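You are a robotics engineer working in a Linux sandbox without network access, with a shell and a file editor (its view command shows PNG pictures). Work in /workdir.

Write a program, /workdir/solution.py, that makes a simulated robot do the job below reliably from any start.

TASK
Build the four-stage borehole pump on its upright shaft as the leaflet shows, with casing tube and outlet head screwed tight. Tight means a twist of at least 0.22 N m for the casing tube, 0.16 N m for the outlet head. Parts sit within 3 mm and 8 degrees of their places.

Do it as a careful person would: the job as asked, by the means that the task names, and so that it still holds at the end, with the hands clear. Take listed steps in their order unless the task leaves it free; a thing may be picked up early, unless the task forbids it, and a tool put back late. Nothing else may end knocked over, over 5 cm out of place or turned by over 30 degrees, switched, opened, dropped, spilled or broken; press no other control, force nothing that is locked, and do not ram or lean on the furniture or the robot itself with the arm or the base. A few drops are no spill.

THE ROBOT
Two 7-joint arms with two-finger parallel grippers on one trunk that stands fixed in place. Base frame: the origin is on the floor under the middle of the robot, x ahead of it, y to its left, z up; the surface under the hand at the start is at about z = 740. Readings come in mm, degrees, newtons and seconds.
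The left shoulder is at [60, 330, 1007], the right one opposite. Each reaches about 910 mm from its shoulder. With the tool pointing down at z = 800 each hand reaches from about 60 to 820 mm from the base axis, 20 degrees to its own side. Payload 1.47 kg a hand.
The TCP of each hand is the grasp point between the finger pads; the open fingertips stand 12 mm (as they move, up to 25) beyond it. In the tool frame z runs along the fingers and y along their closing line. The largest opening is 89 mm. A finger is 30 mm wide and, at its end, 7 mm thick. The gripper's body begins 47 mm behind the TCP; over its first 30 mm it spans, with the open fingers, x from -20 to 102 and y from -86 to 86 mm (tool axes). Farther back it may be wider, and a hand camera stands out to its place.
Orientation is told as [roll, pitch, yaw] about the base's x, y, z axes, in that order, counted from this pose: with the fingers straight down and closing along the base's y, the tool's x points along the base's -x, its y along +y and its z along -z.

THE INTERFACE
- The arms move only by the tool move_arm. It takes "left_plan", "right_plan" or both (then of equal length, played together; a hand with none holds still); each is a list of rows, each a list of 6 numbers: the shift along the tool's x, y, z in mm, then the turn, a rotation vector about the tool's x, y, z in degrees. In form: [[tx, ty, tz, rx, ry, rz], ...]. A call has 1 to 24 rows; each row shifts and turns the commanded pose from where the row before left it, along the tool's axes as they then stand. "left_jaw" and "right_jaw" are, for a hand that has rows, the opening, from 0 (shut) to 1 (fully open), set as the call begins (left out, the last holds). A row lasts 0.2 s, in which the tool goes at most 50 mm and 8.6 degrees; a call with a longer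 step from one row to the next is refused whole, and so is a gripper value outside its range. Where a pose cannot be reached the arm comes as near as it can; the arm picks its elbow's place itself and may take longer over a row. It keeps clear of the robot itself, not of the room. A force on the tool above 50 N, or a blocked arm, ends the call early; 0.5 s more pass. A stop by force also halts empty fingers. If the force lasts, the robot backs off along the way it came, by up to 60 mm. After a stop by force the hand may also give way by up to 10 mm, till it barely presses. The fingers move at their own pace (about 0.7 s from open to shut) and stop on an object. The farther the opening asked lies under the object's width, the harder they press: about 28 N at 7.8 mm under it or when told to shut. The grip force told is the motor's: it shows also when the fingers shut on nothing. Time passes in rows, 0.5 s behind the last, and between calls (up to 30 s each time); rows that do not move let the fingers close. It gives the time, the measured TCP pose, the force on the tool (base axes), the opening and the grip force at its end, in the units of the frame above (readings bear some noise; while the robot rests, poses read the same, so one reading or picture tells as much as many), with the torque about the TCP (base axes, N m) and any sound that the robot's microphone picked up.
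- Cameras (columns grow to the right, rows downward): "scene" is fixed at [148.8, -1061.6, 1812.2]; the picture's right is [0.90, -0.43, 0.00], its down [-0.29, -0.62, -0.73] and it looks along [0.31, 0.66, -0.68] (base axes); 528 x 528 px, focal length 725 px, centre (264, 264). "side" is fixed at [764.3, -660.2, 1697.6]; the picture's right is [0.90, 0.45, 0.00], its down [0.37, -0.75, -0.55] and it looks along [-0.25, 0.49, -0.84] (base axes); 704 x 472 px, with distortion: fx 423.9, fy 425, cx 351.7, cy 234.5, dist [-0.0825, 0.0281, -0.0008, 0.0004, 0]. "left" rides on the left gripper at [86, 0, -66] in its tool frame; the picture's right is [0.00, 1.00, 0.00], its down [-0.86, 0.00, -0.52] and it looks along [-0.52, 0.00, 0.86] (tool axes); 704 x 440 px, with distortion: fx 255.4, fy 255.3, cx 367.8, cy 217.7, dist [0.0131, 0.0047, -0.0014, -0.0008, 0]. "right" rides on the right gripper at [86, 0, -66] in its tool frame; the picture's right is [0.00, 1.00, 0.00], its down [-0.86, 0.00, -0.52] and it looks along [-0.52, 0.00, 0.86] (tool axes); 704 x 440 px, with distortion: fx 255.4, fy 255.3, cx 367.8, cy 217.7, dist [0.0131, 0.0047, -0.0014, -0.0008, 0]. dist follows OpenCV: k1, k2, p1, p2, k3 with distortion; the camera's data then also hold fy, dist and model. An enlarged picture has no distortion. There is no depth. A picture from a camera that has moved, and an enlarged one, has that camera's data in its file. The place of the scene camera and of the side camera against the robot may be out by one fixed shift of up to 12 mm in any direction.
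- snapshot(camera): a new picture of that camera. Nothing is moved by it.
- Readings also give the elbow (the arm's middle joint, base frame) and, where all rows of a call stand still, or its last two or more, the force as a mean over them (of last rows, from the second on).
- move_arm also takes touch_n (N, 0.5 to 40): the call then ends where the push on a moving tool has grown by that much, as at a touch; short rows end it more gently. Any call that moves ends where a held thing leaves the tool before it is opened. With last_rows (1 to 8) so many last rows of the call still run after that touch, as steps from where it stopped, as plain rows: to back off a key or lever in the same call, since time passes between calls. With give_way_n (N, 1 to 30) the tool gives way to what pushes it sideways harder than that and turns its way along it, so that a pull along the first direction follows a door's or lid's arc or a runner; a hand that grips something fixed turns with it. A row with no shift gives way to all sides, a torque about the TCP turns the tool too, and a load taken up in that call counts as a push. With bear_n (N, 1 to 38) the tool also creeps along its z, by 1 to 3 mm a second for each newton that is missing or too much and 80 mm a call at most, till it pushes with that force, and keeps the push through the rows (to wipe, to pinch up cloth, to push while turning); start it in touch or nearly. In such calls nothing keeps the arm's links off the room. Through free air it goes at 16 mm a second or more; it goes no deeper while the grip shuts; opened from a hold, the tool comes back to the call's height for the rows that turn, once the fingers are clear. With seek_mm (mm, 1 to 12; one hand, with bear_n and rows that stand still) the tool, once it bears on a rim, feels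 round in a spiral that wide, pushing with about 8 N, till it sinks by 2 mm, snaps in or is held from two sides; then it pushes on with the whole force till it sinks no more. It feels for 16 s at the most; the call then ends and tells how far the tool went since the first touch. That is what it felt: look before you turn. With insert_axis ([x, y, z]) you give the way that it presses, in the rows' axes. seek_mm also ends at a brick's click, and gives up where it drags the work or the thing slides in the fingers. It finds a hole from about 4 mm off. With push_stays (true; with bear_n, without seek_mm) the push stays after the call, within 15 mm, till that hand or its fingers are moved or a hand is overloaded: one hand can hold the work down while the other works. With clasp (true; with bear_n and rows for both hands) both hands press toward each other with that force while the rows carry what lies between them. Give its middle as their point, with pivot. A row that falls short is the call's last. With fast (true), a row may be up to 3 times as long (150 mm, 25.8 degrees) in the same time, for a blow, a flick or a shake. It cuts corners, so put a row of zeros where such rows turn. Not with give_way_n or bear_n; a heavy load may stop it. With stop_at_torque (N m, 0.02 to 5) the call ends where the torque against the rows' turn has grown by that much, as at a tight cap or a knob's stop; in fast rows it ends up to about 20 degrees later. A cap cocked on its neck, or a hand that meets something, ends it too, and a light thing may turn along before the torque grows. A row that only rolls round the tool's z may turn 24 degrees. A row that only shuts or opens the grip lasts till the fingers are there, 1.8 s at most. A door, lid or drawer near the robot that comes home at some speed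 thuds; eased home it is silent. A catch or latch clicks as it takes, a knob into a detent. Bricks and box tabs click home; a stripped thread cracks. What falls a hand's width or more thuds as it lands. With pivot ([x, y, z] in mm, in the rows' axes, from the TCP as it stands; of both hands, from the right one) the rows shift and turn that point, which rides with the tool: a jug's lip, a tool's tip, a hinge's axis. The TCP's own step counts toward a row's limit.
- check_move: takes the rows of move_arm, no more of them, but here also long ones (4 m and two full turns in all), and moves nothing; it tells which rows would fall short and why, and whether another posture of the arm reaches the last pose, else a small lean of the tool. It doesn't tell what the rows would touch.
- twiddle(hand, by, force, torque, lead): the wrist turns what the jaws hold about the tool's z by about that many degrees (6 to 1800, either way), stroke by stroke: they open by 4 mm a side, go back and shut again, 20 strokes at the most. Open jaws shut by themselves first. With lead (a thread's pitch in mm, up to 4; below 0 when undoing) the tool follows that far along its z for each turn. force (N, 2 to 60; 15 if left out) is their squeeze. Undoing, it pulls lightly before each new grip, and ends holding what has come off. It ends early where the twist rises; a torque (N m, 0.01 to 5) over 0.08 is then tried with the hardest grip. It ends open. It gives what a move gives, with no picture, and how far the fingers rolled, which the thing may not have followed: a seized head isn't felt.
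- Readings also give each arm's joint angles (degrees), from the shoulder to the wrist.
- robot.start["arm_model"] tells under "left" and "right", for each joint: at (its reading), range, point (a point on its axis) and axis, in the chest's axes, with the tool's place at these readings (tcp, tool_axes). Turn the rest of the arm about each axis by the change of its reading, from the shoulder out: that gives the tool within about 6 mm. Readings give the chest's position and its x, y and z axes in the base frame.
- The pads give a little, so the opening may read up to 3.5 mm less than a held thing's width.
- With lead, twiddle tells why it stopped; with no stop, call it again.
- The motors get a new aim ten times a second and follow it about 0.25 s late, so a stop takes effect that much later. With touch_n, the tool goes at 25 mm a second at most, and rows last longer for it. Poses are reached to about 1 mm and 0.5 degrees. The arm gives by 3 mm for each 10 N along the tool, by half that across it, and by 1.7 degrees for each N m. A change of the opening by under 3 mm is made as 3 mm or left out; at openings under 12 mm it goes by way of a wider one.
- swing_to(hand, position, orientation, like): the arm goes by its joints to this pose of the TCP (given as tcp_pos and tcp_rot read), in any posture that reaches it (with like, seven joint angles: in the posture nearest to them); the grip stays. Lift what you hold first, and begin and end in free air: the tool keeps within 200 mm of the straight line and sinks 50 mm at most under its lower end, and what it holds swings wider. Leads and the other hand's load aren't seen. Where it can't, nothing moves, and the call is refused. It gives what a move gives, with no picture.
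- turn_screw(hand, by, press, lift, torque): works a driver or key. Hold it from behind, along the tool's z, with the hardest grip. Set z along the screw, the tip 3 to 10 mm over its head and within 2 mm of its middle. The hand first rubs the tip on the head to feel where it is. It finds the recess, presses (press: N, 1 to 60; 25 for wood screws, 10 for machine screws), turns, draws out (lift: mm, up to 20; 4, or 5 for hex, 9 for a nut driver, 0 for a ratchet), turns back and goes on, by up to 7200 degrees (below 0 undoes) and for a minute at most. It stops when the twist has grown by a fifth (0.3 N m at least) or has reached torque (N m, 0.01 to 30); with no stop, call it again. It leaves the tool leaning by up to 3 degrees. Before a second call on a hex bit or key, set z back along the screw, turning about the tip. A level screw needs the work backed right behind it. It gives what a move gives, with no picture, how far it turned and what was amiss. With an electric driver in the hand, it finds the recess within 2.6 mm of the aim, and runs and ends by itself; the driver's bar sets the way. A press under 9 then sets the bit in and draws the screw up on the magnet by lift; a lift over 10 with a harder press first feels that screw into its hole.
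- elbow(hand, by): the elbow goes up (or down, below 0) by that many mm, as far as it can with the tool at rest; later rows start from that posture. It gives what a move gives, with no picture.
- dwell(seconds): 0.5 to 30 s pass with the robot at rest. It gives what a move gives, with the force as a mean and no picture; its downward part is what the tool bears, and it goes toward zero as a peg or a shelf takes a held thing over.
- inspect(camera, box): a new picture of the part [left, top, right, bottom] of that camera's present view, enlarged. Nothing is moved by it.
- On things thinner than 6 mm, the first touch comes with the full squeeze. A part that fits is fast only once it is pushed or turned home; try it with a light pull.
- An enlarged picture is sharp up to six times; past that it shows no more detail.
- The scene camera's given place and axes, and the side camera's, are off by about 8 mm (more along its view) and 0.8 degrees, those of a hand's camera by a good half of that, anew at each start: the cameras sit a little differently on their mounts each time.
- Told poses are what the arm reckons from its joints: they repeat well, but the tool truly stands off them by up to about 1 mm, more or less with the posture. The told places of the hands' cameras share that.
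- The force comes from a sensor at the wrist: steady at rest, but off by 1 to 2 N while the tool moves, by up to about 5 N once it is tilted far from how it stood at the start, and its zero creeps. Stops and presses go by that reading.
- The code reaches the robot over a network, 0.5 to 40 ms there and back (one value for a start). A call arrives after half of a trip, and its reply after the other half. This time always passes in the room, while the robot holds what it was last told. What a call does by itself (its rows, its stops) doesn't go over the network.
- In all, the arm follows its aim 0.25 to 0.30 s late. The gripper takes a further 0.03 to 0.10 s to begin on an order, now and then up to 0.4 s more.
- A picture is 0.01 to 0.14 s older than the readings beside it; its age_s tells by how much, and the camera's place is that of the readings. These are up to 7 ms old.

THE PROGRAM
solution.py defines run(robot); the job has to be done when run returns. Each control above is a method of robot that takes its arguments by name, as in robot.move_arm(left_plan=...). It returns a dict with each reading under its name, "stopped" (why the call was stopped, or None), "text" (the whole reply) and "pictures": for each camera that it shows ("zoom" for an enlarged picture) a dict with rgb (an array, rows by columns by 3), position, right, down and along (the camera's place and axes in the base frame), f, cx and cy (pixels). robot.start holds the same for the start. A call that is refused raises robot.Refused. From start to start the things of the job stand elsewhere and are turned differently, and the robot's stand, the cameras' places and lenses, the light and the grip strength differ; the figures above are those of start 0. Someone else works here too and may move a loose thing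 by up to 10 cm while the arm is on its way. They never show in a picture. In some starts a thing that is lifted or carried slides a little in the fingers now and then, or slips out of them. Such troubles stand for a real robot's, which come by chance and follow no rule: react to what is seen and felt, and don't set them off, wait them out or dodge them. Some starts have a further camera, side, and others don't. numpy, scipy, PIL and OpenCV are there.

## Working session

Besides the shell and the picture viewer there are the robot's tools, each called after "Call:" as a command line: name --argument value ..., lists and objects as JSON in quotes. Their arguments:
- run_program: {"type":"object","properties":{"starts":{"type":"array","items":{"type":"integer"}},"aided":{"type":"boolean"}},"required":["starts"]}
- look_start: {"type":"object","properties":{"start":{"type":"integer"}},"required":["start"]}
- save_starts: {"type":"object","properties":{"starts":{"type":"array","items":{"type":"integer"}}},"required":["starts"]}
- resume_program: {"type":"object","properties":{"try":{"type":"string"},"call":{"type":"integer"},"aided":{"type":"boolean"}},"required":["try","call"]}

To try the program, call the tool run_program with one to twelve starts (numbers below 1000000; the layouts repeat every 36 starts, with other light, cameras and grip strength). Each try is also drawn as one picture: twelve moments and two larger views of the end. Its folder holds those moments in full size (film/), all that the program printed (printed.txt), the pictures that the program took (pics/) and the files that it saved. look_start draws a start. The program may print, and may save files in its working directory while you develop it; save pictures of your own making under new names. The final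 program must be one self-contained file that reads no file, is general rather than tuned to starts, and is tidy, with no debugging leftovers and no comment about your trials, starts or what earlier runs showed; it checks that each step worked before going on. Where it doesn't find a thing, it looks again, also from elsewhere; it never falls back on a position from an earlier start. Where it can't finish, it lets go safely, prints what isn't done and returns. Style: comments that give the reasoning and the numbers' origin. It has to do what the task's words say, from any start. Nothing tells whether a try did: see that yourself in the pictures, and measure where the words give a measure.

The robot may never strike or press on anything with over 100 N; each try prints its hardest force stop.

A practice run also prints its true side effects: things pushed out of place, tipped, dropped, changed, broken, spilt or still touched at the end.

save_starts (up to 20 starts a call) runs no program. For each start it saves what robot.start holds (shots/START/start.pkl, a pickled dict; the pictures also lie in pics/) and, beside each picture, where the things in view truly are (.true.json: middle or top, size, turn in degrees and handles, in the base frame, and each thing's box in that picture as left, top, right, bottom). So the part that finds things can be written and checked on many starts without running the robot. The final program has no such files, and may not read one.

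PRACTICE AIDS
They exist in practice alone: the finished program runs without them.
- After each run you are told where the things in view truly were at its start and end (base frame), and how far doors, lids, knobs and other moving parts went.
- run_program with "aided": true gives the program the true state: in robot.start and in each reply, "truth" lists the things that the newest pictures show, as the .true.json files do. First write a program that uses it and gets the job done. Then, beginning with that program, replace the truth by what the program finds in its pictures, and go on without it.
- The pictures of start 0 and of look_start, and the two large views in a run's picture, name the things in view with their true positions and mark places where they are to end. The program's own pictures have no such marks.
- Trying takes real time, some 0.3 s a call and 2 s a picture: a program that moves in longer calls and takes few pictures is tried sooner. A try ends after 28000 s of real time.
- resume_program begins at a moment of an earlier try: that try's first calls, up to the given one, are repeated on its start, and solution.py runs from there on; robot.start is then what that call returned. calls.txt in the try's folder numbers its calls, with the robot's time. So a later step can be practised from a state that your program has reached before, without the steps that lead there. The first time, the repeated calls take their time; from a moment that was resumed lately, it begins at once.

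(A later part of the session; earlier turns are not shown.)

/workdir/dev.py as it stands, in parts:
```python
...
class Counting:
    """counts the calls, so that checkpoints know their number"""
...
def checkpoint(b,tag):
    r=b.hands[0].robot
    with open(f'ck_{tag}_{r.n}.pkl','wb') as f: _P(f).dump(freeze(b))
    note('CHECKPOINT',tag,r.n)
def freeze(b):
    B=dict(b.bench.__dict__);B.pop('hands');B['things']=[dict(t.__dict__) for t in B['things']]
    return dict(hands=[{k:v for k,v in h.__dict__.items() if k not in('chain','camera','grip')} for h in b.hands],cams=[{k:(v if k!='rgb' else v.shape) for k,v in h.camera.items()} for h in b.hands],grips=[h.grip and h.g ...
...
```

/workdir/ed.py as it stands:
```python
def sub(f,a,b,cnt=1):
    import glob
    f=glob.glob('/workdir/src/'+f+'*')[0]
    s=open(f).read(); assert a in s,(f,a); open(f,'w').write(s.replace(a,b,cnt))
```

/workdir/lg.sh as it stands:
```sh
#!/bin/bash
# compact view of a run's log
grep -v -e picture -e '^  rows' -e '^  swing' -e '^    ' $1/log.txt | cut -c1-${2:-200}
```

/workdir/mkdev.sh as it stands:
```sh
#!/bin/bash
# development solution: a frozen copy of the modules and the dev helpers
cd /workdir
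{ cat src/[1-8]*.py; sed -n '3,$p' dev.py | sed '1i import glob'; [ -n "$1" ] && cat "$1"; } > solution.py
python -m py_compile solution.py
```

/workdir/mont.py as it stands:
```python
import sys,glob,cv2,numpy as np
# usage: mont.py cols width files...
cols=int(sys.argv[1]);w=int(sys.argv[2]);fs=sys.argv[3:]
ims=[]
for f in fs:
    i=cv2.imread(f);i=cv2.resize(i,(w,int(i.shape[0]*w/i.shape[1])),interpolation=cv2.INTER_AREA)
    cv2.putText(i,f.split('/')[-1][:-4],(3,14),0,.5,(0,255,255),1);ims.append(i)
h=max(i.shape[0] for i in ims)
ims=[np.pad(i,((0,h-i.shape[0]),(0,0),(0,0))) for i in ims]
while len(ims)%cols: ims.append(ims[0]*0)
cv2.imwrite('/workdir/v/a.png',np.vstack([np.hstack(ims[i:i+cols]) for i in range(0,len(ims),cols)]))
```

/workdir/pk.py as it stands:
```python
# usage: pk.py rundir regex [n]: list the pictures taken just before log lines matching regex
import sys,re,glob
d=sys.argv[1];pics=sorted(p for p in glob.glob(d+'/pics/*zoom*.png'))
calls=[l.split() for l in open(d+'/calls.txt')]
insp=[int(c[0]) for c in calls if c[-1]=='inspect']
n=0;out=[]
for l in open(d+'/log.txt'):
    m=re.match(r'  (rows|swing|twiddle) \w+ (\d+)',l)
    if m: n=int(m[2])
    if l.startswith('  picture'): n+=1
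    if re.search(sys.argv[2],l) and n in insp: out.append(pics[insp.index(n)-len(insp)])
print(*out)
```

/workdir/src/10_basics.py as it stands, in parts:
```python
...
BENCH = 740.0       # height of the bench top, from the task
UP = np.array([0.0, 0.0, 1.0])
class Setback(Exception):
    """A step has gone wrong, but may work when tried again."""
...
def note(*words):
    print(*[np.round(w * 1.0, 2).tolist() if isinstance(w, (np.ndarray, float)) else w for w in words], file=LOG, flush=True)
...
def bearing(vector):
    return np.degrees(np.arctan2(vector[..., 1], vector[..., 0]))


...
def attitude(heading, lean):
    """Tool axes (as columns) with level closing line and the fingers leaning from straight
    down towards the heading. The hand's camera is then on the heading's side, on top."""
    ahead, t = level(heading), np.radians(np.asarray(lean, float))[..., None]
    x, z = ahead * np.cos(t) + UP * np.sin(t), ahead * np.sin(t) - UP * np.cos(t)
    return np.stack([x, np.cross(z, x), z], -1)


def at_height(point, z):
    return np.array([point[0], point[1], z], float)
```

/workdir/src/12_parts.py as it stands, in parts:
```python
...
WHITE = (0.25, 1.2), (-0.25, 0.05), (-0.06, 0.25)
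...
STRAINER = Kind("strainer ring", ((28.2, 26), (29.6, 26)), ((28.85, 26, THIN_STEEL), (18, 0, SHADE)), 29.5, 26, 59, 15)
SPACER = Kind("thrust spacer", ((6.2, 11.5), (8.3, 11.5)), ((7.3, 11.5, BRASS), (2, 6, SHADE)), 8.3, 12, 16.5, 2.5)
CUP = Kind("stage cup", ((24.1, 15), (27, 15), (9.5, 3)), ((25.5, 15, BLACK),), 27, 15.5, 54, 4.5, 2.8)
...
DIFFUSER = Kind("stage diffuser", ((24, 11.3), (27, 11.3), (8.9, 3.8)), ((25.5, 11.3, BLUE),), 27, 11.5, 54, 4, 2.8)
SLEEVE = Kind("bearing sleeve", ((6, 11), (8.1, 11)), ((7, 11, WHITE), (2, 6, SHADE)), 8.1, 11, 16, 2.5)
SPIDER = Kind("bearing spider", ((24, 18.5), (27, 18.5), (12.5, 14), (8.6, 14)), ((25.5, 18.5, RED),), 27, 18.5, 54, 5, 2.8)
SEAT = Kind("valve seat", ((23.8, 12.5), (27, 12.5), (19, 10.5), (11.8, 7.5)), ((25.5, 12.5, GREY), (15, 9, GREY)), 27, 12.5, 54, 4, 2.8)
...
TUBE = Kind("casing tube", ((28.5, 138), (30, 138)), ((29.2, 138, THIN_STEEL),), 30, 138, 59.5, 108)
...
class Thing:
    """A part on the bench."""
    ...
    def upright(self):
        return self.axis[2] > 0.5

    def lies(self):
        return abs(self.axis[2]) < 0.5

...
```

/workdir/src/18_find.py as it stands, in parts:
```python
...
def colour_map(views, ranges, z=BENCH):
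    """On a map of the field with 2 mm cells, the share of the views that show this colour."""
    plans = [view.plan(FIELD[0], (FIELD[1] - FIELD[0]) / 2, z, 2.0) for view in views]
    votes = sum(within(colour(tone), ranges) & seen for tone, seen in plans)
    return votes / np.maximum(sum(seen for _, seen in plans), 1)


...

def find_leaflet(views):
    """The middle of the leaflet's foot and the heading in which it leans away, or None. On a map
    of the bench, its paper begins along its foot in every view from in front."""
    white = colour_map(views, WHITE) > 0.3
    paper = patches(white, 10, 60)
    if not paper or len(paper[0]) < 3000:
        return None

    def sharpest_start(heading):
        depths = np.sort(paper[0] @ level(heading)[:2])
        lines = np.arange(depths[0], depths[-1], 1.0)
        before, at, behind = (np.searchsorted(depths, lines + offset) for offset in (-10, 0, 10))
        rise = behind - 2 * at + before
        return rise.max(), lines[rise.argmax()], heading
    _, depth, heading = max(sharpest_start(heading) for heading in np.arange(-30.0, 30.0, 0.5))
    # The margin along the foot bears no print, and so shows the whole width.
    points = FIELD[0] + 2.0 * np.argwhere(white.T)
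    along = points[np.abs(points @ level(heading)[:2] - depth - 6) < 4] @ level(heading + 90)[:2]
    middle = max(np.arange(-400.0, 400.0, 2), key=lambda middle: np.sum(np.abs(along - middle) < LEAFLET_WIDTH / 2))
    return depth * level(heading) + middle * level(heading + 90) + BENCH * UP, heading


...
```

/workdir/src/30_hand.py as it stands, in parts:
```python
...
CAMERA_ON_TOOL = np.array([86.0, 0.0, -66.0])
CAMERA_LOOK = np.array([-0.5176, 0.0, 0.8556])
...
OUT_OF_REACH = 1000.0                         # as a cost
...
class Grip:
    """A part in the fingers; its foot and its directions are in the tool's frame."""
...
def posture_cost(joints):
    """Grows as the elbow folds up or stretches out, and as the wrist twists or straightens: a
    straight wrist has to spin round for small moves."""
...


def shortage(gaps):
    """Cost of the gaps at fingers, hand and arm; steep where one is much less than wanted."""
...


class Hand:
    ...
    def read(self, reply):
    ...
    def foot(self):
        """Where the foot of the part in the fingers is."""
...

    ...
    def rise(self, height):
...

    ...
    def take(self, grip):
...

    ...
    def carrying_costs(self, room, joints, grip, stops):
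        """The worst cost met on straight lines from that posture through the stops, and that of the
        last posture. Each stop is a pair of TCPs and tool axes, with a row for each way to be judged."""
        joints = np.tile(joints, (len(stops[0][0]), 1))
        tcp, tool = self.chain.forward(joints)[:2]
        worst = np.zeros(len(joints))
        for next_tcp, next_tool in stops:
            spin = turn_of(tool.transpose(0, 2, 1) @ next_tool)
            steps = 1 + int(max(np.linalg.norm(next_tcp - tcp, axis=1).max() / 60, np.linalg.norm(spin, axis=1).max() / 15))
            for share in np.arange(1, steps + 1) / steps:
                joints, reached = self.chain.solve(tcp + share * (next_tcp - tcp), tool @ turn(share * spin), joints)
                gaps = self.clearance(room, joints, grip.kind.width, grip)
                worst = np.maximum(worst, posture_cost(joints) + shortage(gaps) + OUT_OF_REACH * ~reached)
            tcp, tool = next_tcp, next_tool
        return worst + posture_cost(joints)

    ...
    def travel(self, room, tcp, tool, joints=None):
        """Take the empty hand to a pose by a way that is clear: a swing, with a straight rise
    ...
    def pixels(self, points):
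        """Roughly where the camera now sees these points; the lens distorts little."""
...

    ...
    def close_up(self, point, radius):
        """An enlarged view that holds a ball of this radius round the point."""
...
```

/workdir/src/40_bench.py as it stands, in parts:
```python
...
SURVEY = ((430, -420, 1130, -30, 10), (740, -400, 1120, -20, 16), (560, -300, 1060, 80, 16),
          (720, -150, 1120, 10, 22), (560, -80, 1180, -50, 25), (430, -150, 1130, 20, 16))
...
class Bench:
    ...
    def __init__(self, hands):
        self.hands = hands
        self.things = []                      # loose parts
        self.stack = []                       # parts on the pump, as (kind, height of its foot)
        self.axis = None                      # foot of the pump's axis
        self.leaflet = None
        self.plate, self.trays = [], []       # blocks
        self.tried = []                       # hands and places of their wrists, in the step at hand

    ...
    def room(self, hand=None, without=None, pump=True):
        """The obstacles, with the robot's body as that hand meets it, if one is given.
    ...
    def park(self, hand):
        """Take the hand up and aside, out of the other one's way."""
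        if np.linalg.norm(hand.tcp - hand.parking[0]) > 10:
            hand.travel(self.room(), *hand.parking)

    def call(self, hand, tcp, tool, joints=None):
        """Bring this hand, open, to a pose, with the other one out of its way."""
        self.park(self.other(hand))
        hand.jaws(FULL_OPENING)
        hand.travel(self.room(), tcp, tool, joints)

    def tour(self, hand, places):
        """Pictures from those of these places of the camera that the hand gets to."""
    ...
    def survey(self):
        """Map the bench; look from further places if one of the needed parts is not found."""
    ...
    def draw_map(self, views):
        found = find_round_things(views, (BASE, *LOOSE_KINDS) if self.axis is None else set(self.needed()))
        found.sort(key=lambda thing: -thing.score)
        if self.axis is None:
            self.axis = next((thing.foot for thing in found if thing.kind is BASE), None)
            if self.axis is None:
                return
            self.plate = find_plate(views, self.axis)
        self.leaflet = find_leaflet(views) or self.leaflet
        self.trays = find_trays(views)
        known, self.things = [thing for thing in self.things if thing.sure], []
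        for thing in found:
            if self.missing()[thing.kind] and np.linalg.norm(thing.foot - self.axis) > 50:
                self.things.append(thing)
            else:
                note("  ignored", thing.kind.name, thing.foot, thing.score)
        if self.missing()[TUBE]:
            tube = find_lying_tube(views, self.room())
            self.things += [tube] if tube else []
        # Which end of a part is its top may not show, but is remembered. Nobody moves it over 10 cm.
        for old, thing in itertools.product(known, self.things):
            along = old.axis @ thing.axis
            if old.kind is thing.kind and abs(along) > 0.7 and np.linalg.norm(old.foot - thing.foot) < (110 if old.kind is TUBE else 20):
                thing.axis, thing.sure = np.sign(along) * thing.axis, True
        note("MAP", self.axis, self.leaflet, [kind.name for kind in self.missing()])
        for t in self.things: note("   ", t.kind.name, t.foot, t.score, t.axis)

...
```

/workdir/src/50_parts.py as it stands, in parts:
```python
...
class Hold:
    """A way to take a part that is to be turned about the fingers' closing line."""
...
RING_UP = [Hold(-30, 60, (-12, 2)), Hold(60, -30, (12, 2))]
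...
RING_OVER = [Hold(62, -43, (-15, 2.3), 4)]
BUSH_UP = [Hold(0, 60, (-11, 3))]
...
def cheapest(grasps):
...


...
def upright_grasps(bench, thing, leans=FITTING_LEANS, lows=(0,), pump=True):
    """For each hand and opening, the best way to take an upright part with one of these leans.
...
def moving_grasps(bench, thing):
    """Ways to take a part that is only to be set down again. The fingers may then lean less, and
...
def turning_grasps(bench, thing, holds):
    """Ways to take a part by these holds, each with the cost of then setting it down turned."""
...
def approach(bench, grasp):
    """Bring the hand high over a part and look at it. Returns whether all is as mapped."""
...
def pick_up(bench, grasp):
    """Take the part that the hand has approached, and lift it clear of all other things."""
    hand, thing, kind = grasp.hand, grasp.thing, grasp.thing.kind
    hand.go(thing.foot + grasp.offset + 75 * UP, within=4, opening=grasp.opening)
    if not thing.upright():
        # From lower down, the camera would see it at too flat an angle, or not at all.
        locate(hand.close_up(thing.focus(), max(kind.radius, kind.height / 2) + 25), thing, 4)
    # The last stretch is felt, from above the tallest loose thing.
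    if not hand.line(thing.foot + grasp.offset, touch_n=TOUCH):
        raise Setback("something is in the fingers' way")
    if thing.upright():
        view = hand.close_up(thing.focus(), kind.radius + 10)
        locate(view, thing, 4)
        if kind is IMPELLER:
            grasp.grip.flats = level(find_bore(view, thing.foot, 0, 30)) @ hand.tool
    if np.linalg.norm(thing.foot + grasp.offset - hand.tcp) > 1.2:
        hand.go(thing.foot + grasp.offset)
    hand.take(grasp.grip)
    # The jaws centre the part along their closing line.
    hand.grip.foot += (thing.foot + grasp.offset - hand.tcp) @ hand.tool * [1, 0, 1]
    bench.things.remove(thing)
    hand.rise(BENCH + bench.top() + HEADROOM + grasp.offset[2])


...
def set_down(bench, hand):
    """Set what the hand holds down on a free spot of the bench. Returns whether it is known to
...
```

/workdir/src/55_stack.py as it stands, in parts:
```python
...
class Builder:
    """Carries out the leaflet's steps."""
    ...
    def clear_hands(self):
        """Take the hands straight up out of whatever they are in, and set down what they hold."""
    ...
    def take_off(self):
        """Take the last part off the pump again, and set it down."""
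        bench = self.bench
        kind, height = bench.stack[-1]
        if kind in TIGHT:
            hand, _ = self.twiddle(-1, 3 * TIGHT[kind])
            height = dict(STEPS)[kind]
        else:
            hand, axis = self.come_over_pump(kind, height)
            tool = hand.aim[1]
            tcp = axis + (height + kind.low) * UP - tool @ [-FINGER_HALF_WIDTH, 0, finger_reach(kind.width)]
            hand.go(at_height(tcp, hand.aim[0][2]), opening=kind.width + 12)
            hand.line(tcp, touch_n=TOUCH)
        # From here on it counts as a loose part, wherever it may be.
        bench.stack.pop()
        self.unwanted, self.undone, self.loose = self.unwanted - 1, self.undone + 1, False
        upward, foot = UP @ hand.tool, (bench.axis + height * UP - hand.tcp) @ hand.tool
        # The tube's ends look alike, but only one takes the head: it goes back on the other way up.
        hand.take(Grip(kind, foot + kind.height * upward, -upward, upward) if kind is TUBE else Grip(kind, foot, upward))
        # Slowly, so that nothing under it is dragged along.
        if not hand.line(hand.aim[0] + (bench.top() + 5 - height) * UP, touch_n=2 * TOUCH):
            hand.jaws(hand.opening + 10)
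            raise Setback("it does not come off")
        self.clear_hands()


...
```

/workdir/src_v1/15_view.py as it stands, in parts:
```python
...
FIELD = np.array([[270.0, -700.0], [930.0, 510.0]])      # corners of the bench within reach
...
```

View /workdir/runs/042_start9/film.png

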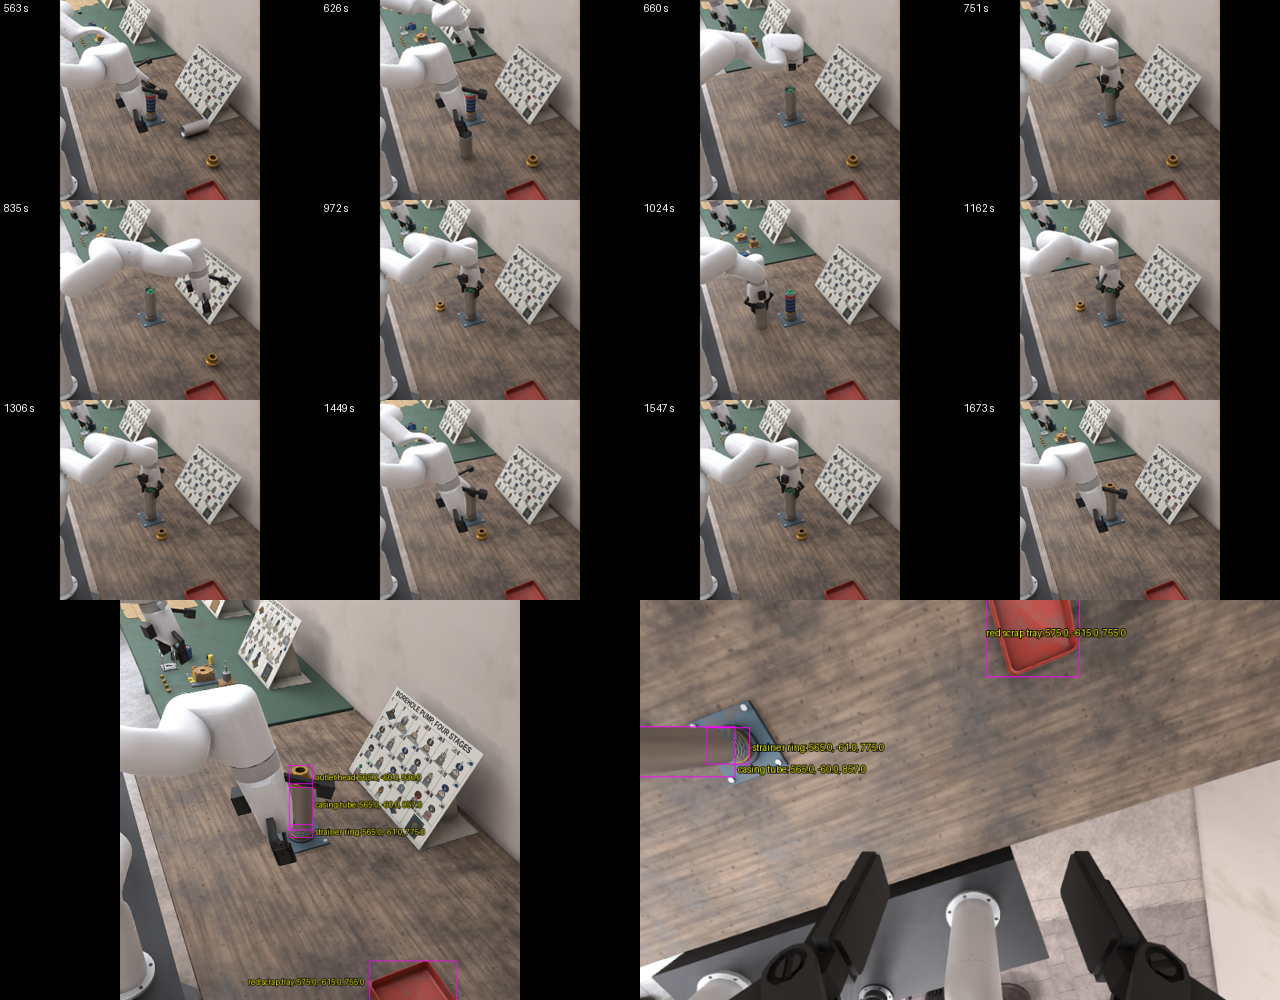

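```bash
cd /workdir; python - <<'E'
from ed import sub
sub('18','''def find_leaflet(views):
    """The middle of the leaflet's foot and the heading in which it leans away, or None. On a map
    of the bench, its paper begins along its foot in every view from in front."""
    white = colour_map(views, WHITE) > 0.3
''','''def find_leaflet(views, axis):
    """The middle of the leaflet's foot and the heading in which it leans away, or None. It stands
    behind the pump. On a map of the bench, its paper begins along its foot in every view."""
    white = colour_map(views, WHITE) > 0.3
    white[:, :int(axis[0] - FIELD[0, 0]) // 2] = False        # the robot is white, too
''')
sub('40','find_leaflet(views) or','find_leaflet(views, self.axis) or')
sub('30','''                worst = np.maximum(worst, posture_cost(joints) + shortage(gaps) + OUT_OF_REACH * ~reached)
            tcp, tool = next_tcp, next_tool
        return worst + posture_cost(joints)''','''                cost = posture_cost(joints) + shortage(gaps) + OUT_OF_REACH * ~reached
                worst = np.maximum(worst, cost)
            tcp, tool = next_tcp, next_tool
        return worst + cost''')
sub('40','''        self.stack = [] ''','''        self.lifted = []                      # the last one that was lifted, as it stood
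        self.stack = [] ''')
sub('40','known, self.things = [thing for thing in self.things if thing.sure], []','known, self.things = [thing for thing in self.lifted + self.things if thing.sure], []')
sub('40','''        # Which end of a part is its top may not show, but is remembered. Nobody moves it over 10 cm.
''','''        # Which end of a part is its top may not show, but is remembered. There is only one tube.
''')
sub('40','''abs(along) > 0.7 and np.linalg.norm(old.foot - thing.foot) < (110 if old.kind is TUBE else 20):''','''abs(along) > 0.7 and (old.kind is TUBE or np.linalg.norm(old.foot - thing.foot) < 20):''')
sub('50','''    bench.things.remove(thing)
''','''    bench.things.remove(thing)
    bench.lifted = [thing]
''')
sub('55','''        hand.take(Grip(kind, foot + kind.height * upward, -upward, upward) if kind is TUBE else Grip(kind, foot, upward))
''','''        hand.take(Grip(kind, foot + kind.height * upward, -upward, upward) if kind is TUBE else Grip(kind, foot, upward))
        bench.lifted = [Thing(kind, bench.axis, hand.tool @ hand.grip.axis, sure=True)]
''')
s=open('dev.py').read()
s=s.replace("B['things']=[dict(t.__dict__) for t in B['things']]","B['things']=[dict(t.__dict__) for t in B['things']];B['lifted']=[]")
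open('dev.py','w').write(s)
E
cat > e5.py <<'E'

def run(robot):
    robot=Counting(robot)
    b=Builder(robot);bench=b.bench
    bench.survey()
    Thing.rings=lambda s: s.kind.rings if s.upright() or not getattr(s,'really',0) or not s.kind.spigot else ((27,s.kind.height-2.8),(24,s.kind.height))
    def see(h,t):
        tool=attitude(bearing(h.tool[:,1])+90,31)
        bench.call(h,at_height(t.foot,BENCH+330)-tool@CAMERA_ON_TOOL,tool)
        r=robot.inspect(camera=h.name,box=[260,140,470,290])
        T=[x for x in r['truth'] if x['name'].split()[-1]==t.kind.name.split()[-1] and not any(np.linalg.norm(np.array(x['centre'][:2])-o.foot[:2])<4 for o in bench.things if o is not t)]
        T=min(T,key=lambda x:np.linalg.norm(np.array(x['centre'][:2])-t.foot[:2]),default=None)
        note('SEE',t.kind.name,robot.n,t.foot,t.axis,T and (T['centre'],T['tilt'],T['yaw']))
        if T: t.foot=at_height(T['centre'],BENCH)
        return T['tilt'] if T else -1
    def handle(t,holds):
        g=cheapest(turning_grasps(bench,t,holds))
        if g.cost>=OUT_OF_REACH: raise Setback('no grasp')
        approach(bench,g);pick_up(bench,g);set_down(bench,g.hand)
        t=bench.things[-1]
        return t,see(g.hand,t)
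    def guard(f,*a):
        try: return f(*a)
        except (Setback,robot.Refused) as e:
            note('SKIP',e)
            try: b.clear_hands()
            except Setback: pass
    def pickone(k,used):
        c=[t for t in bench.things if t.kind is k and t not in used]
        def cost(t):
            t.axis=-UP;c=cheapest(turning_grasps(bench,t,RING_OVER)).cost;t.axis=UP;return c
        t=min(c,key=cost)
        if cost(t)>80:
            g=cheapest(moving_grasps(bench,t));approach(bench,g);pick_up(bench,g);set_down(bench,g.hand);t=bench.things[-1]
        return t
    done=[]
    def invert(k):
        t=pickone(k,done);t.axis=-UP
        t,tilt=handle(t,RING_OVER)
        if 60<tilt<120: t,tilt=handle(t,RING_UP)
        if tilt>150: t.axis=-UP;t.really=1
        done.append(t)
    def edge(k):
        t=pickone(k,done);t.axis=-UP
        t,tilt=handle(t,[Hold(60,-30,(-15,2.3),k.low+1)] if k.radius>10 else [Hold(60,-12,(-12,3),6)])
        t.axis=-t.axis;done.append(t)
    for k in (CUP,DIFFUSER,SPIDER,SEAT): guard(invert,k)
    for k in (CUP,DIFFUSER,STRAINER,SPACER,SLEEVE): guard(edge,k)
    note('TOUR',robot.n)
    for h in b.hands: bench.tour(h,SURVEY)
    checkpoint(b,'flipped')
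    def close(t):
        g=cheapest(upright_grasps(bench,Thing(t.kind,t.foot),(44,31),(0,)) if 0 else turning_grasps(bench,t,RING_OVER));h=g.hand
        for lean,cam in ((31,150),(50,150)):
            tool=attitude(bearing(g.tool[:,1])+90,lean)
            look=tool@CAMERA_LOOK
            bench.call(h,t.foot+15*UP-look*(cam+40)-tool@CAMERA_ON_TOOL,tool)
            h.close_up(t.foot+15*UP,36);note('CLOSE',t.kind.name,lean,t.foot)
    for t in done:
        if t.axis[2]<-.5: guard(close,t)
    def right(t):
        for _ in range(2):
            t,tilt=handle(t,BUSH_UP if t.kind.radius<10 else RING_UP if t.lies() else RING_OVER)
            if not 60<tilt<120: t.axis=UP;break
    for t in done:
        if not t.upright(): guard(right,t)
E
./mkdev.sh e5.py
```

```text
(no output)
```

Call:
run_program --starts '[0,5,11]' --aided true

```text
start 0: the program ran to its end; ended at 576 s after 309 calls; force stops 0; side effects: none; picture: runs/043_start0/film.png
truly, at the start (base frame, mm): strainer ring middle [465.0, -4.0, 753.0], turned -54.0 degrees; thrust spacer middle [765.0, 145.0, 746.0], turned -2.0 degrees; stage cup middle [673.0, -111.0, 748.0], turned 96.0 degrees; stage impeller middle [682.0, -193.0, 750.0], turned 100.0 degrees; stage diffuser middle [410.0, -97.0, 746.0], turned 165.0 degrees; stage cup middle [636.0, 167.0, 748.0], turned -103.0 degrees; stage impeller middle [660.0, -33.0, 750.0], turned 37.0 degrees; stage diffuser middle [787.0, -406.0, 746.0], turned -4.0 degrees; stage cup middle [337.0, 139.0, 748.0], turned 57.0 degrees; stage impeller middle [500.0, -272.0, 750.0], turned 70.0 degrees; stage diffuser middle [770.0, -204.0, 746.0], turned 54.0 degrees; stage cup middle [665.0, 263.0, 748.0], turned -99.0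 degrees; stage impeller middle [367.0, -234.0, 750.0], turned 150.0 degrees; stage diffuser middle [554.0, -164.0, 746.0], turned -37.0 degrees; bearing sleeve middle [457.0, 83.0, 745.0], turned -76.0 degrees; bearing spider middle [718.0, 349.0, 749.0], turned -159.0 degrees
truly, at the end (base frame, mm): strainer ring middle [398.0, 19.0, 753.0], turned -26.0 degrees; thrust spacer middle [702.0, 165.0, 746.0], turned -25.0 degrees; stage cup middle [673.0, -111.0, 748.0], turned 96.0 degrees; stage impeller middle [682.0, -193.0, 750.0], turned 100.0 degrees; stage diffuser middle [410.0, -97.0, 746.0], turned 165.0 degrees; stage cup middle [390.0, 313.0, 748.0], turned -132.0 degrees; stage impeller middle [660.0, -33.0, 750.0], turned 37.0 degrees; stage diffuser middle [700.0, -354.0, 746.0], turned 34.0 degrees; stage cup middle [337.0, 139.0, 748.0], turned 57.0 degrees; stage impeller middle [500.0, -272.0, 750.0], turned 70.0 degrees; stage diffuser middle [770.0, -204.0, 746.0], turned 54.0 degrees; stage cup middle [661.0, 260.0, 748.0], turned -100.0 degrees; stage impeller middle [367.0, -234.0, 750.0], turned 150.0 degrees; stage diffuser middle [680.0, 80.0, 767.0], turned 0.0 degrees; bearing sleeve middle [520.0, 324.0, 745.0], turned -38.0 degrees; bearing spider middle [713.0, 384.0, 749.0], turned -157.0 degrees

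start 5: the program ran to its end; ended at 606 s after 325 calls; force stops 0; side effects: none; picture: runs/043_start5/film.png
truly, at the start (base frame, mm): strainer ring middle [685.0, 22.0, 753.0], turned -135.0 degrees; thrust spacer middle [485.0, 95.0, 746.0], turned -67.0 degrees; stage cup middle [651.0, 202.0, 748.0], turned -91.0 degrees; stage impeller middle [445.0, 148.0, 750.0], turned 14.0 degrees; stage diffuser middle [872.0, -261.0, 746.0], turned 178.0 degrees; stage cup middle [351.0, -19.0, 748.0], turned 121.0 degrees; stage impeller middle [461.0, 11.0, 750.0], turned 114.0 degrees; stage diffuser middle [737.0, -214.0, 746.0], turned -120.0 degrees; stage cup middle [682.0, 110.0, 748.0], turned 4.0 degrees; stage impeller middle [550.0, -49.0, 750.0], turned -153.0 degrees; stage diffuser middle [665.0, -69.0, 746.0], turned -101.0 degrees; stage cup middle [838.0, 336.0, 748.0], turned -172.0 degrees; stage impeller middle [375.0, 106.0, 750.0], turned 0.0 degrees; stage diffuser middle [435.0, -176.0, 746.0], turned -88.0 degrees; bearing sleeve middle [736.0, 310.0, 745.0], turned -156.0 degrees; bearing spider middle [469.0, 353.0, 749.0], turned -178.0 degrees
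truly, at the end (base frame, mm): strainer ring middle [461.0, -380.0, 753.0], turned -127.0 degrees; thrust spacer middle [544.0, -140.0, 748.0], turned -104.0 degrees; stage cup middle [651.0, 202.0, 748.0], turned -91.0 degrees; stage impeller middle [445.0, 148.0, 750.0], turned 14.0 degrees; stage diffuser middle [872.0, -261.0, 746.0], turned 178.0 degrees; stage cup middle [351.0, -19.0, 748.0], turned 121.0 degrees; stage impeller middle [461.0, 11.0, 750.0], turned 114.0 degrees; stage diffuser middle [400.0, 440.0, 746.0], turned -174.0 degrees; stage cup middle [480.0, 360.0, 748.0], turned 88.0 degrees; stage impeller middle [550.0, -49.0, 750.0], turned -153.0 degrees; stage diffuser middle [665.0, -69.0, 746.0], turned -101.0 degrees; stage cup middle [501.0, 492.0, 748.0], turned -173.0 degrees; stage impeller middle [375.0, 106.0, 750.0], turned 0.0 degrees; stage diffuser middle [428.0, -176.0, 746.0], turned -21.0 degrees; bearing sleeve middle [542.0, -217.0, 748.0], turned 164.0 degrees; bearing spider middle [371.0, 294.0, 749.0], turned 121.0 degrees

start 11: the program ran to its end; ended at 572 s after 302 calls; force stops 0; side effects: none; picture: runs/043_start11/film.png
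truly, at the start (base frame, mm): strainer ring middle [465.0, 137.0, 753.0], turned -129.0 degrees; thrust spacer middle [590.0, 188.0, 746.0], turned 79.0 degrees; stage cup middle [499.0, 43.0, 748.0], turned 88.0 degrees; stage impeller middle [621.0, -187.0, 750.0], turned 53.0 degrees; stage diffuser middle [556.0, -106.0, 746.0], turned -84.0 degrees; stage cup middle [789.0, 357.0, 748.0], turned 111.0 degrees; stage impeller middle [674.0, -83.0, 750.0], turned 7.0 degrees; stage diffuser middle [487.0, -228.0, 746.0], turned -164.0 degrees; stage cup middle [499.0, 366.0, 748.0], turned 102.0 degrees; stage impeller middle [862.0, -216.0, 750.0], turned -164.0 degrees; stage diffuser middle [780.0, 98.0, 746.0], turned -12.0 degrees; stage cup middle [765.0, -57.0, 748.0], turned -46.0 degrees; stage impeller middle [724.0, -309.0, 750.0], turned -94.0 degrees; stage diffuser middle [763.0, -189.0, 746.0], turned -35.0 degrees; bearing sleeve middle [531.0, -35.0, 745.0], turned -135.0 degrees; bearing spider middle [781.0, 220.0, 749.0], turned -149.0 degrees
truly, at the end (base frame, mm): strainer ring middle [440.0, 160.0, 753.0], turned -124.0 degrees; thrust spacer middle [699.0, 405.0, 746.0], turned 73.0 degrees; stage cup middle [499.0, 43.0, 748.0], turned 88.0 degrees; stage impeller middle [621.0, -187.0, 750.0], turned 53.0 degrees; stage diffuser middle [556.0, -106.0, 746.0], turned -84.0 degrees; stage cup middle [659.0, 303.0, 748.0], turned 87.0 degrees; stage impeller middle [674.0, -83.0, 750.0], turned 7.0 degrees; stage diffuser middle [420.0, -278.0, 767.0], turned 105.0 degrees; stage cup middle [499.0, 366.0, 748.0], turned 102.0 degrees; stage impeller middle [862.0, -216.0, 750.0], turned -164.0 degrees; stage diffuser middle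 [780.0, 98.0, 746.0], turned -12.0 degrees; stage cup middle [420.0, 459.0, 748.0], turned -60.0 degrees; stage impeller middle [724.0, -309.0, 750.0], turned -94.0 degrees; stage diffuser middle [763.0, -189.0, 746.0], turned -35.0 degrees; bearing sleeve middle [618.0, -294.0, 745.0], turned -160.0 degrees; bearing spider middle [406.0, 290.0, 749.0], turned -111.0 degrees
```

```bash
cd /workdir; for s in 0 5 11; do echo == $s; ./lg.sh runs/043_start$s 170 | grep -v -e CHECKP -e calib -e '^  shut' -e CLOSE| sed -e 's/-0\.0/0/g; s/\.0\([],]\)/\1/g' | awk '/^TAKE/{printf "\nT %s %s %s c%s", $3,$(NF-6),$(NF-2),$NF; next} /^  located/{printf " L%s", $(NF-1); next} /^  turned/{printf " t%s",$NF; next} /^SET/{printf " S%s",$5; next} /^  stood/{printf " z%s",$NF; next} /^SEE/{printf " -> %s", substr($0,index($0,"(")); next} {printf " | %s",$0}'; echo; done
```

```text
== 0
 |   ignored pump base [566.5, -60.24, 740] 0.89 | MAP [566.5, -60.24, 740] (array([831.12, -32.75, 740.  ]), np.float64(0.5)) []
T cup right 62.0 c25.44 L0.78 L0.77 S20.45 z-0.5] |   refused it found no way there; nothing moved [436, 265, 863.56] [392.89, 308.61, 969.13] |   refused it found no way there; nothing moved [436, 265, 950] [392.89, 308.61, 969.13] |   refused it found no way there; nothing moved [436, 265, 1000] [392.89, 308.61, 1000] | SKIP the right hand finds no clear way
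T diffuser right 62.0 c29.72 L0.95 L0.92 S25.97 z-0.38] -> ([701, -356, 746], 180, -32.0)
T spider left 62.0 c21.97 L0.83 L0.87 |   EVENT 147.7 [716.2, 359.7, 944] stopped in row 5 (left hand): the held thing left the tool; the commanded pose is now the measured one ['heard: thud'] | LOST left [716.2, 359.7, 944] 8.4 | SKIP it slipped out of the fingers
T seat left 62.0 c28.25 L0.95 L0.84 S24.95 z-1.16] -> SEE valve seat 83 [599.68, 159.52, 740] [01, 1, 0] None
T cup left 60.0 c3.97 L0.76 L0.76 S2.04 z-1.02] -> ([662, 279, 767], 90, 14.0)
T diffuser left 60.0 c5.06 L0.93 L0.91 S3.39 z-0.42] |   refused it found no way there; nothing moved [680.7, 102.6, 866.65] [680.69, 40.71, 969.13] |   refused it found no way there; nothing moved [680.7, 102.6, 950] [680.69, 40.71, 969.13] |   refused it found no way there; nothing moved [680.7, 102.6, 1000] [680.69, 40.71, 1000] |   refused it found no way there; nothing moved [680.7, 102.6, 1050] [680.69, 40.71, 1050] |   refused it found no way there; nothing moved [680.7, 102.6, 1100] [680.69, 40.71, 1100] |   refused it found no way there; nothing moved [680.7, 102.6, 1150] [680.69, 40.71, 1150] | SKIP the left hand finds no clear way
T ring right 60.0 c13.65 L0.97 L0.97 S16.89 z-0.57] -> ([400, -340, 770], 90, -30.0)
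T spacer left 31.0 c1.88 L0.95 L0.91 S2.47 z-0.33]
T spacer left 60.0 c28.9 L0.96 L0.94 S1.96 z-0.54] -> ([558, 236, 748], 90, -17.0)
T sleeve right 44.0 c1.7 L0.97 L0.96 S2.76 z-0.26]
T sleeve left 60.0 c6.02 L0.97 L0.96 S2.66 z-0.52] -> ([519, 337, 748], 90, 2.0) | TOUR 188
T diffuser right 62.0 c44.36 L0.93 L0.7 S23.52 z-1.77] -> ([700, -354, 746], 0, 34.0)
T seat left -30.0 c7.71 t-2.6 L0.48 t11.84 L0.16 | SKIP it is not where it was
T cup left -30.0 c4.8 t-0.15 L0.9 t-0.3 L0.9 S4.58 z3.32] -> ([661, 260, 748], 0, -100.0)
T ring left 60.0 c3.97 t-0.39 L0.52 t-0.18 L0.64 S1.89 z-0.86] -> ([398, 19, 753], 0, -26.0)
T spacer left 0.0 c6.61 t-0.56 L0.7 t-3.15 L0.86 S6.18 z0.88] -> ([702, 165, 746], 0, -25.0)
T sleeve left 0.0 c16.61 t3.7 L0.64 t2.22 L0.68 S7.9 z0.94] -> ([520, 324, 745], 0, -38.0)
== 5
 |   ignored pump base [565.5, 38.01, 740] 0.85 | MAP [565.5, 38.01, 740] (array([832.,  64., 740.]), np.float64(0.0)) []
T cup left 62.0 c25.72 L0.76 L0.78 S20.87 z-1.98] -> ([501, 492, 748], 0, -173.0)
T diffuser left 62.0 c29.83 L0.94 L0.94 S25.67 z-0.61] -> ([438, -168, 746], 180, -34.0)
T spider right 62.0 c23.81 L0.86 L0.9 S18.8 z-0.69] |   refused it found no way there; nothing moved [414.3, 246.5, 863.96] [372.75, 288.3, 969.13] |   refused it found no way there; nothing moved [414.3, 246.5, 950] [372.75, 288.3, 969.13] |   refused it found no way there; nothing moved [414.3, 246.5, 1000] [372.75, 288.3, 1000] |   refused it found no way there; nothing moved [414.3, 246.5, 1050] [372.75, 288.3, 1050] |   refused it found no way there; nothing moved [414.3, 246.5, 1100] [372.75, 288.3, 1100] |   refused it found no way there; nothing moved [414.3, 246.5, 1150] [372.75, 288.3, 1150] | SKIP the right hand finds no clear way
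T seat left 62.0 c29.13 L0.96 L0.85 S21.76 z-1.8] -> SEE valve seat 91 [619.28, 400.02, 740] [01, 1, 0] None
T cup left 60.0 c3.83 L0.79 L0.81 S2.28 z-1.81] -> ([490, 363, 767], 90, -15.0)
T diffuser right 60.0 c3.5 L0.93 L0.92 S2.03 z0.25] -> ([463, -280, 767], 90, 180.0)
T ring right 60.0 c3.91 L0.98 L0.98 S2.33 z-0.22] -> ([464, -380, 770], 90, -180.0)
T spacer right 44.0 c1.47 L0.98 L0.95 S2.28 z-0.7]
T spacer right 60.0 c2.88 L0.97 L0.96 S1.56 z-0.88] -> ([544, -140, 748], 90, -104.0)
T sleeve left 44.0 c0.89 L0.98 L0.94 S2.85 z01]
T sleeve right 60.0 c9.63 L0.98 L0.98 S2.58 z-0.33] -> ([542, -217, 748], 90, 164.0) | TOUR 190
T cup left -30.0 c11.41 t-7.25 L0.45 |   NEW bearing spider [372, 293.5, 740] 0.88 t-9.47 L0.18 | SKIP it is not where it was
T diffuser left 62.0 c31.39 L0.92 L0.69 S25.87 z-2.43] -> ([428, -176, 746], 0, -21.0)
T seat left -30.0 c6.62 t-7.5 L0.09 | SKIP it is not where it was
T cup left -30.0 c12.83 t0.15 L0.91 |   NEW valve seat [622.5, 361.89, 740] 0.56 t-1.21 L0.92 S12.64 z3.4] -> ([480, 360, 748], 0, 88.0)
T diffuser right -30.0 c11.85 t-0.15 L0.92 t-1.02 L0.9 S10.32 z3.37] |   refused it found no way there; nothing moved [390.8, 434.6, 856.68] [365.87, 420.33, 969.13] |   refused it found no way there; nothing moved [390.8, 434.6, 950] [365.87, 420.33, 969.13] |   refused it found no way there; nothing moved [390.8, 434.6, 1000] [365.87, 420.33, 1000] |   EVENT 548.3 [393.8, 434.3, 1019.7] stopped in row 2 (right hand): the arm was blocked (hand on the other arm); the commanded pose is now the measured one [] | SKIP the hand was stopped on its way
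T ring right 60.0 c8.11 t0.26 L0.53 t0.0 L0.65 S2.75 z0.98] -> ([461, -380, 753], 0, -127.0)
T spacer left 0.0 c5.56 t0.56 L0.77 t-1.3 L0.88 | SKIP something is in the fingers' way
T sleeve right 0.0 c8.56 t-0.93 L0.71 |   NEW outlet head [574.43, -178.08, 740] 0.8 t-2.22 L0.78 | SKIP something is in the fingers' way
== 11
 |   ignored pump base [615, 38.66, 740] 0.83 | MAP [615, 38.66, 740] (array([865.42,  94.34, 740.  ]), np.float64(-2.5)) []
T cup left 62.0 c25.22 L0.77 L0.78 S20.3 z-0.41] -> ([659, 303, 748], 0, 87.0)
T diffuser left 62.0 c30.1 L0.93 L0.94 S24.26 z1.62] |   refused it found no way there; nothing moved [417.1, -283.6, 862.64] [373.13, -328.1, 969.13] |   refused it found no way there; nothing moved [417.1, -283.6, 950] [373.13, -328.1, 969.13] |   refused it found no way there; nothing moved [417.1, -283.6, 1000] [373.13, -328.1, 1000] | SKIP the left hand finds no clear way
T spider left 62.0 c22.28 L0.87 L0.89 S17.25 z-0.38] -> ([406, 290, 749], 0, -111.0)
T seat left 62.0 c29.0 L0.96 L0.88 S24.5 z0.1] -> SEE valve seat 86 [580.3, 459.85, 740] [-0.5, 0.87, 0] None
T cup left 60.0 c3.41 L0.79 L0.78 S1.99 z-0.54] -> ([704, 401, 767], 90, 15.0)
T diffuser left 60.0 c3.41 L0.76 L0.83 S1.97 z-2.08] |   refused it found no way there; nothing moved [398.4, -286.9, 866.34] [458.74, -270.98, 969.13] |   refused it found no way there; nothing moved [398.4, -286.9, 950] [458.74, -270.98, 969.13] |   refused it found no way there; nothing moved [398.4, -286.9, 1000] [458.74, -270.98, 1000] | SKIP the left hand finds no clear way
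T ring left 60.0 c5.97 L0.98 L0.97 S2.71 z-1.22] -> ([458, 162, 770], 90, 150.0)
T spacer right 44.0 c0.63 L0.97 L0.95 S1.86 z-0.2]
T spacer left 60.0 c5.94 L0.97 L0.96 S2.05 z-0.6] -> ([581, 217, 748], 90, 16.0)
T sleeve right 44.0 c2.36 L0.98 L0.96 S6.12 z-0.13]
T sleeve right 60.0 c5.19 L0.98 L0.97 S1.96 z-0.34] -> ([621, -283, 748], 90, -151.0) | TOUR 189
T cup left -30.0 c16.9 t-8.61 L0.44 t-11.28 L0.17 | SKIP it is not where it was
T spider left -30.0 c16.04 t-7.73 L0.49 t-10.81 L0.22 | SKIP it is not where it was
T seat left 60.0 c5.32 t-2.76 L0.13 | SKIP it is not where it was
T cup left -30.0 c11.31 t0.15 L0.92 |   NEW valve seat [595.5, 432.65, 740] 0.7 t-0.2 L0.92 S10.38 z4.31] -> ([420, 459, 748], 0, -60.0)
T ring left 60.0 c6.26 t0.39 L0.67 t0.26 L0.78 S2.65 z1.25] -> ([440, 160, 753], 0, -124.0)
T spacer left 0.0 c4.97 t0.74 L0.82 t0.93 L0.89 S4.85 z1] -> ([699, 405, 746], 0, 73.0)
T sleeve right 0.0 c6.82 t-2.78 L0.68 t-0.56 L0.69 S6.91 z0.81] -> ([618, -294, 745], 0, -160.0)
```

```bash
cd /workdir; grep -B6 "SKIP something" runs/043_start5/log.txt | cut -c1-220; grep -A8 "TAKE thrust spacer" runs/043_start0/log.txt | tail -9 | cut -c1-220; grep -B3 -A1 "^CLOSE" runs/043_start0/log.txt | head -5; python mont.py 2 640 $(python pk.py runs/043_start0 '^CLOSE')
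```

```text
  located [0.96, -2.0, 0.0] 0.77 True
  rows left 302 584.9 3 {'left_jaw': 0.365990990990991} tcp [555.9, -145.1, 847.3] err [0.3, -0.28, 2.03] j [43, 52, 1, 59, -1, 69, 29] F [-0.4, 0.3, -0.2] w 32.9  
  picture left [544.96, -142.0, 748.3] 33.3
  turned by -1.3
  located [0.4, -0.05, 0.0] 0.88 True
  rows left 304 587.5 2 {'touch_n': 6.0} tcp [556.3, -145.1, 807.8] err [0.31, -0.23, 37.53] j [43, 55, 1, 61, -1, 64, 29] F [-1.0, 0.9, 0.4] w 32.9 TOUCH 
SKIP something is in the fingers' way
--
  NEW outlet head [574.43, -178.08, 740.0] 0.8
  rows right 311 599.5 3 {'right_jaw': 0.3603603603603604} tcp [545.3, -205.4, 845.9] err [0.64, 0.47, 0.84] j [12, 15, 2, 119, -1, 46, -60] F [0.5, 0.8, -1.3] w 31.5  
  picture right [541.78, -216.48, 748.1] 33.1
  turned by -2.22
  located [-0.2, 0.25, 0.0] 0.78 True
  rows right 313 602.2 2 {'touch_n': 6.0} tcp [545.2, -206.7, 807.3] err [0.74, -1.08, 37.24] j [12, 19, 3, 121, -2, 40, -59] F [-0.2, 0.5, -0.7] w 31.5 TOUCH 
SKIP something is in the fingers' way
TAKE thrust spacer [558.0, 236.0, 740.0] [-0.26, -0.97, -0.0] left heading 254.8 lean 0.0 32.5 6.61
  swing left 273 534.1 0.23 tcp [554.9, 225.4, 947.2] err [-0.22, 0.02, -0.07] j [10, 8, 2, 110, 0, 62, -93] F [-0.4, 0.4, -0.5] w 88.8  
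  picture left [558.0, 236.0, 748.3] 110
  turned by -0.56
  located [1.19, -0.37, 0.0] 0.7 True
  rows left 275 535.8 3 {'left_jaw': 0.365990990990991} tcp [555.6, 225.1, 844.9] err [-0.7, 0.09, -0.37] j [10, 16, 2, 118, -1, 46, -93] F [-0.3, 0.3, -0.3] w 32.7  
  picture left [559.19, 235.63, 748.3] 33.3
  turned by -3.15
  located [-0.15, -0.54, 0.0] 0.86 True
  swing left 215 435.8 0.24 tcp [380.2, 450.1, 1100.5] err [0.2, 0.1, 0.5] j [-20, -39, 0, 133, 0, 70, -1] F [-0.3, -0.1, 0.2] w 88.8  
  swing right 216 438.8 0.43 tcp [701.3, -395.3, 843.7] err [0.3, -0.15, -0.43] j [-23, 50, 11, 68, 22, 73, -113] F [1.1, -0.2, 2.3] w 88.8  
  picture right [701.0, -356.0, 755.0] 36
CLOSE stage diffuser 31 [701.0, -356.0, 740.0]
  swing right 218 440.0 2.08 tcp [701.1, -421.4, 825.9] err [0.1, 0.64, -0.63] j [-31, 65, 17, 52, 30, 86, -119] F [2.1, -0.5, 4.0] w 88.8  
```

View /workdir/v/a.png

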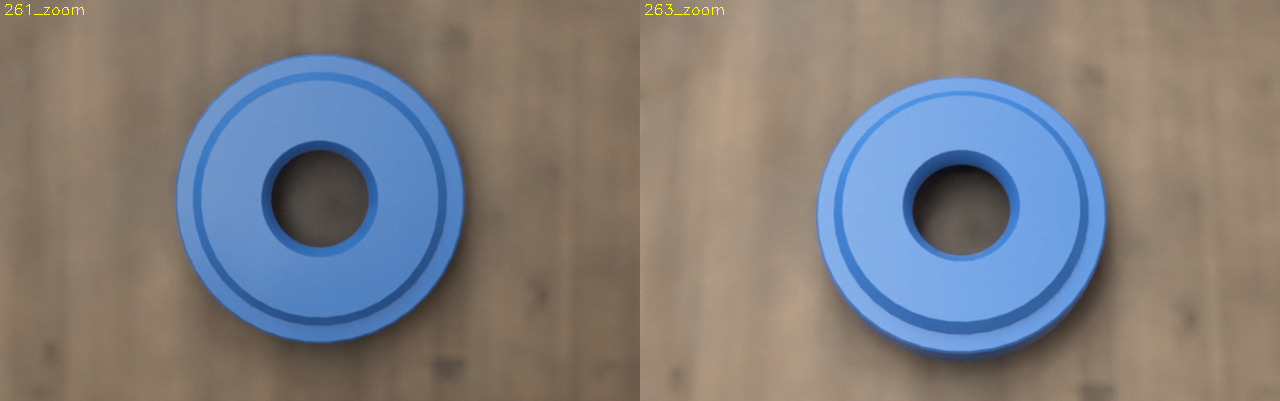

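```bash
cd /workdir; python - <<'E'
from ed import sub
sub('40','hand.travel(self.room(), *hand.parking)','hand.travel(self.room(hand), *hand.parking)')
sub('40','hand.travel(self.room(), tcp, tool, joints)','hand.travel(self.room(hand), tcp, tool, joints)')
s=open('e5.py').read()
s=s.replace("""        t,tilt=handle(t,RING_OVER)
        if 60<tilt<120: t,tilt=handle(t,RING_UP)
        if tilt>150: t.axis=-UP;t.really=1
""","""        t,tilt=handle(t,[Hold(60,-30,(-15,2.3),k.low+1)])
        t,tilt=handle(t,RING_UP)
        t.axis=-UP;t.really=1
""").replace("    for k in (CUP,DIFFUSER,STRAINER,SPACER,SLEEVE): guard(edge,k)\n","").replace("(24,s.kind.height)","(22.3,s.kind.height)")
s=s.replace("""        bench.call(h,at_height(t.foot,BENCH+330)-tool@CAMERA_ON_TOOL,tool)
        r=robot.inspect(camera=h.name,box=[260,140,470,290])
""","""        h.rise(960)
        u,v=np.clip(h.pixels(t.foot),[90,70],[610,370])
        r=robot.inspect(camera=h.name,box=[int(u-90),int(v-70),int(u+90),int(v+70)])
""").replace("        approach(bench,g);pick_up(bench,g);set_down(bench,g.hand)\n        t=bench","        if not approach(bench,g): g=cheapest(turning_grasps(bench,t,holds));approach(bench,g)\n        pick_up(bench,g);set_down(bench,g.hand)\n        t=bench")
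open('e6.py','w').write(s)
E
./mkdev.sh e6.py
```

```text
(no output)
```

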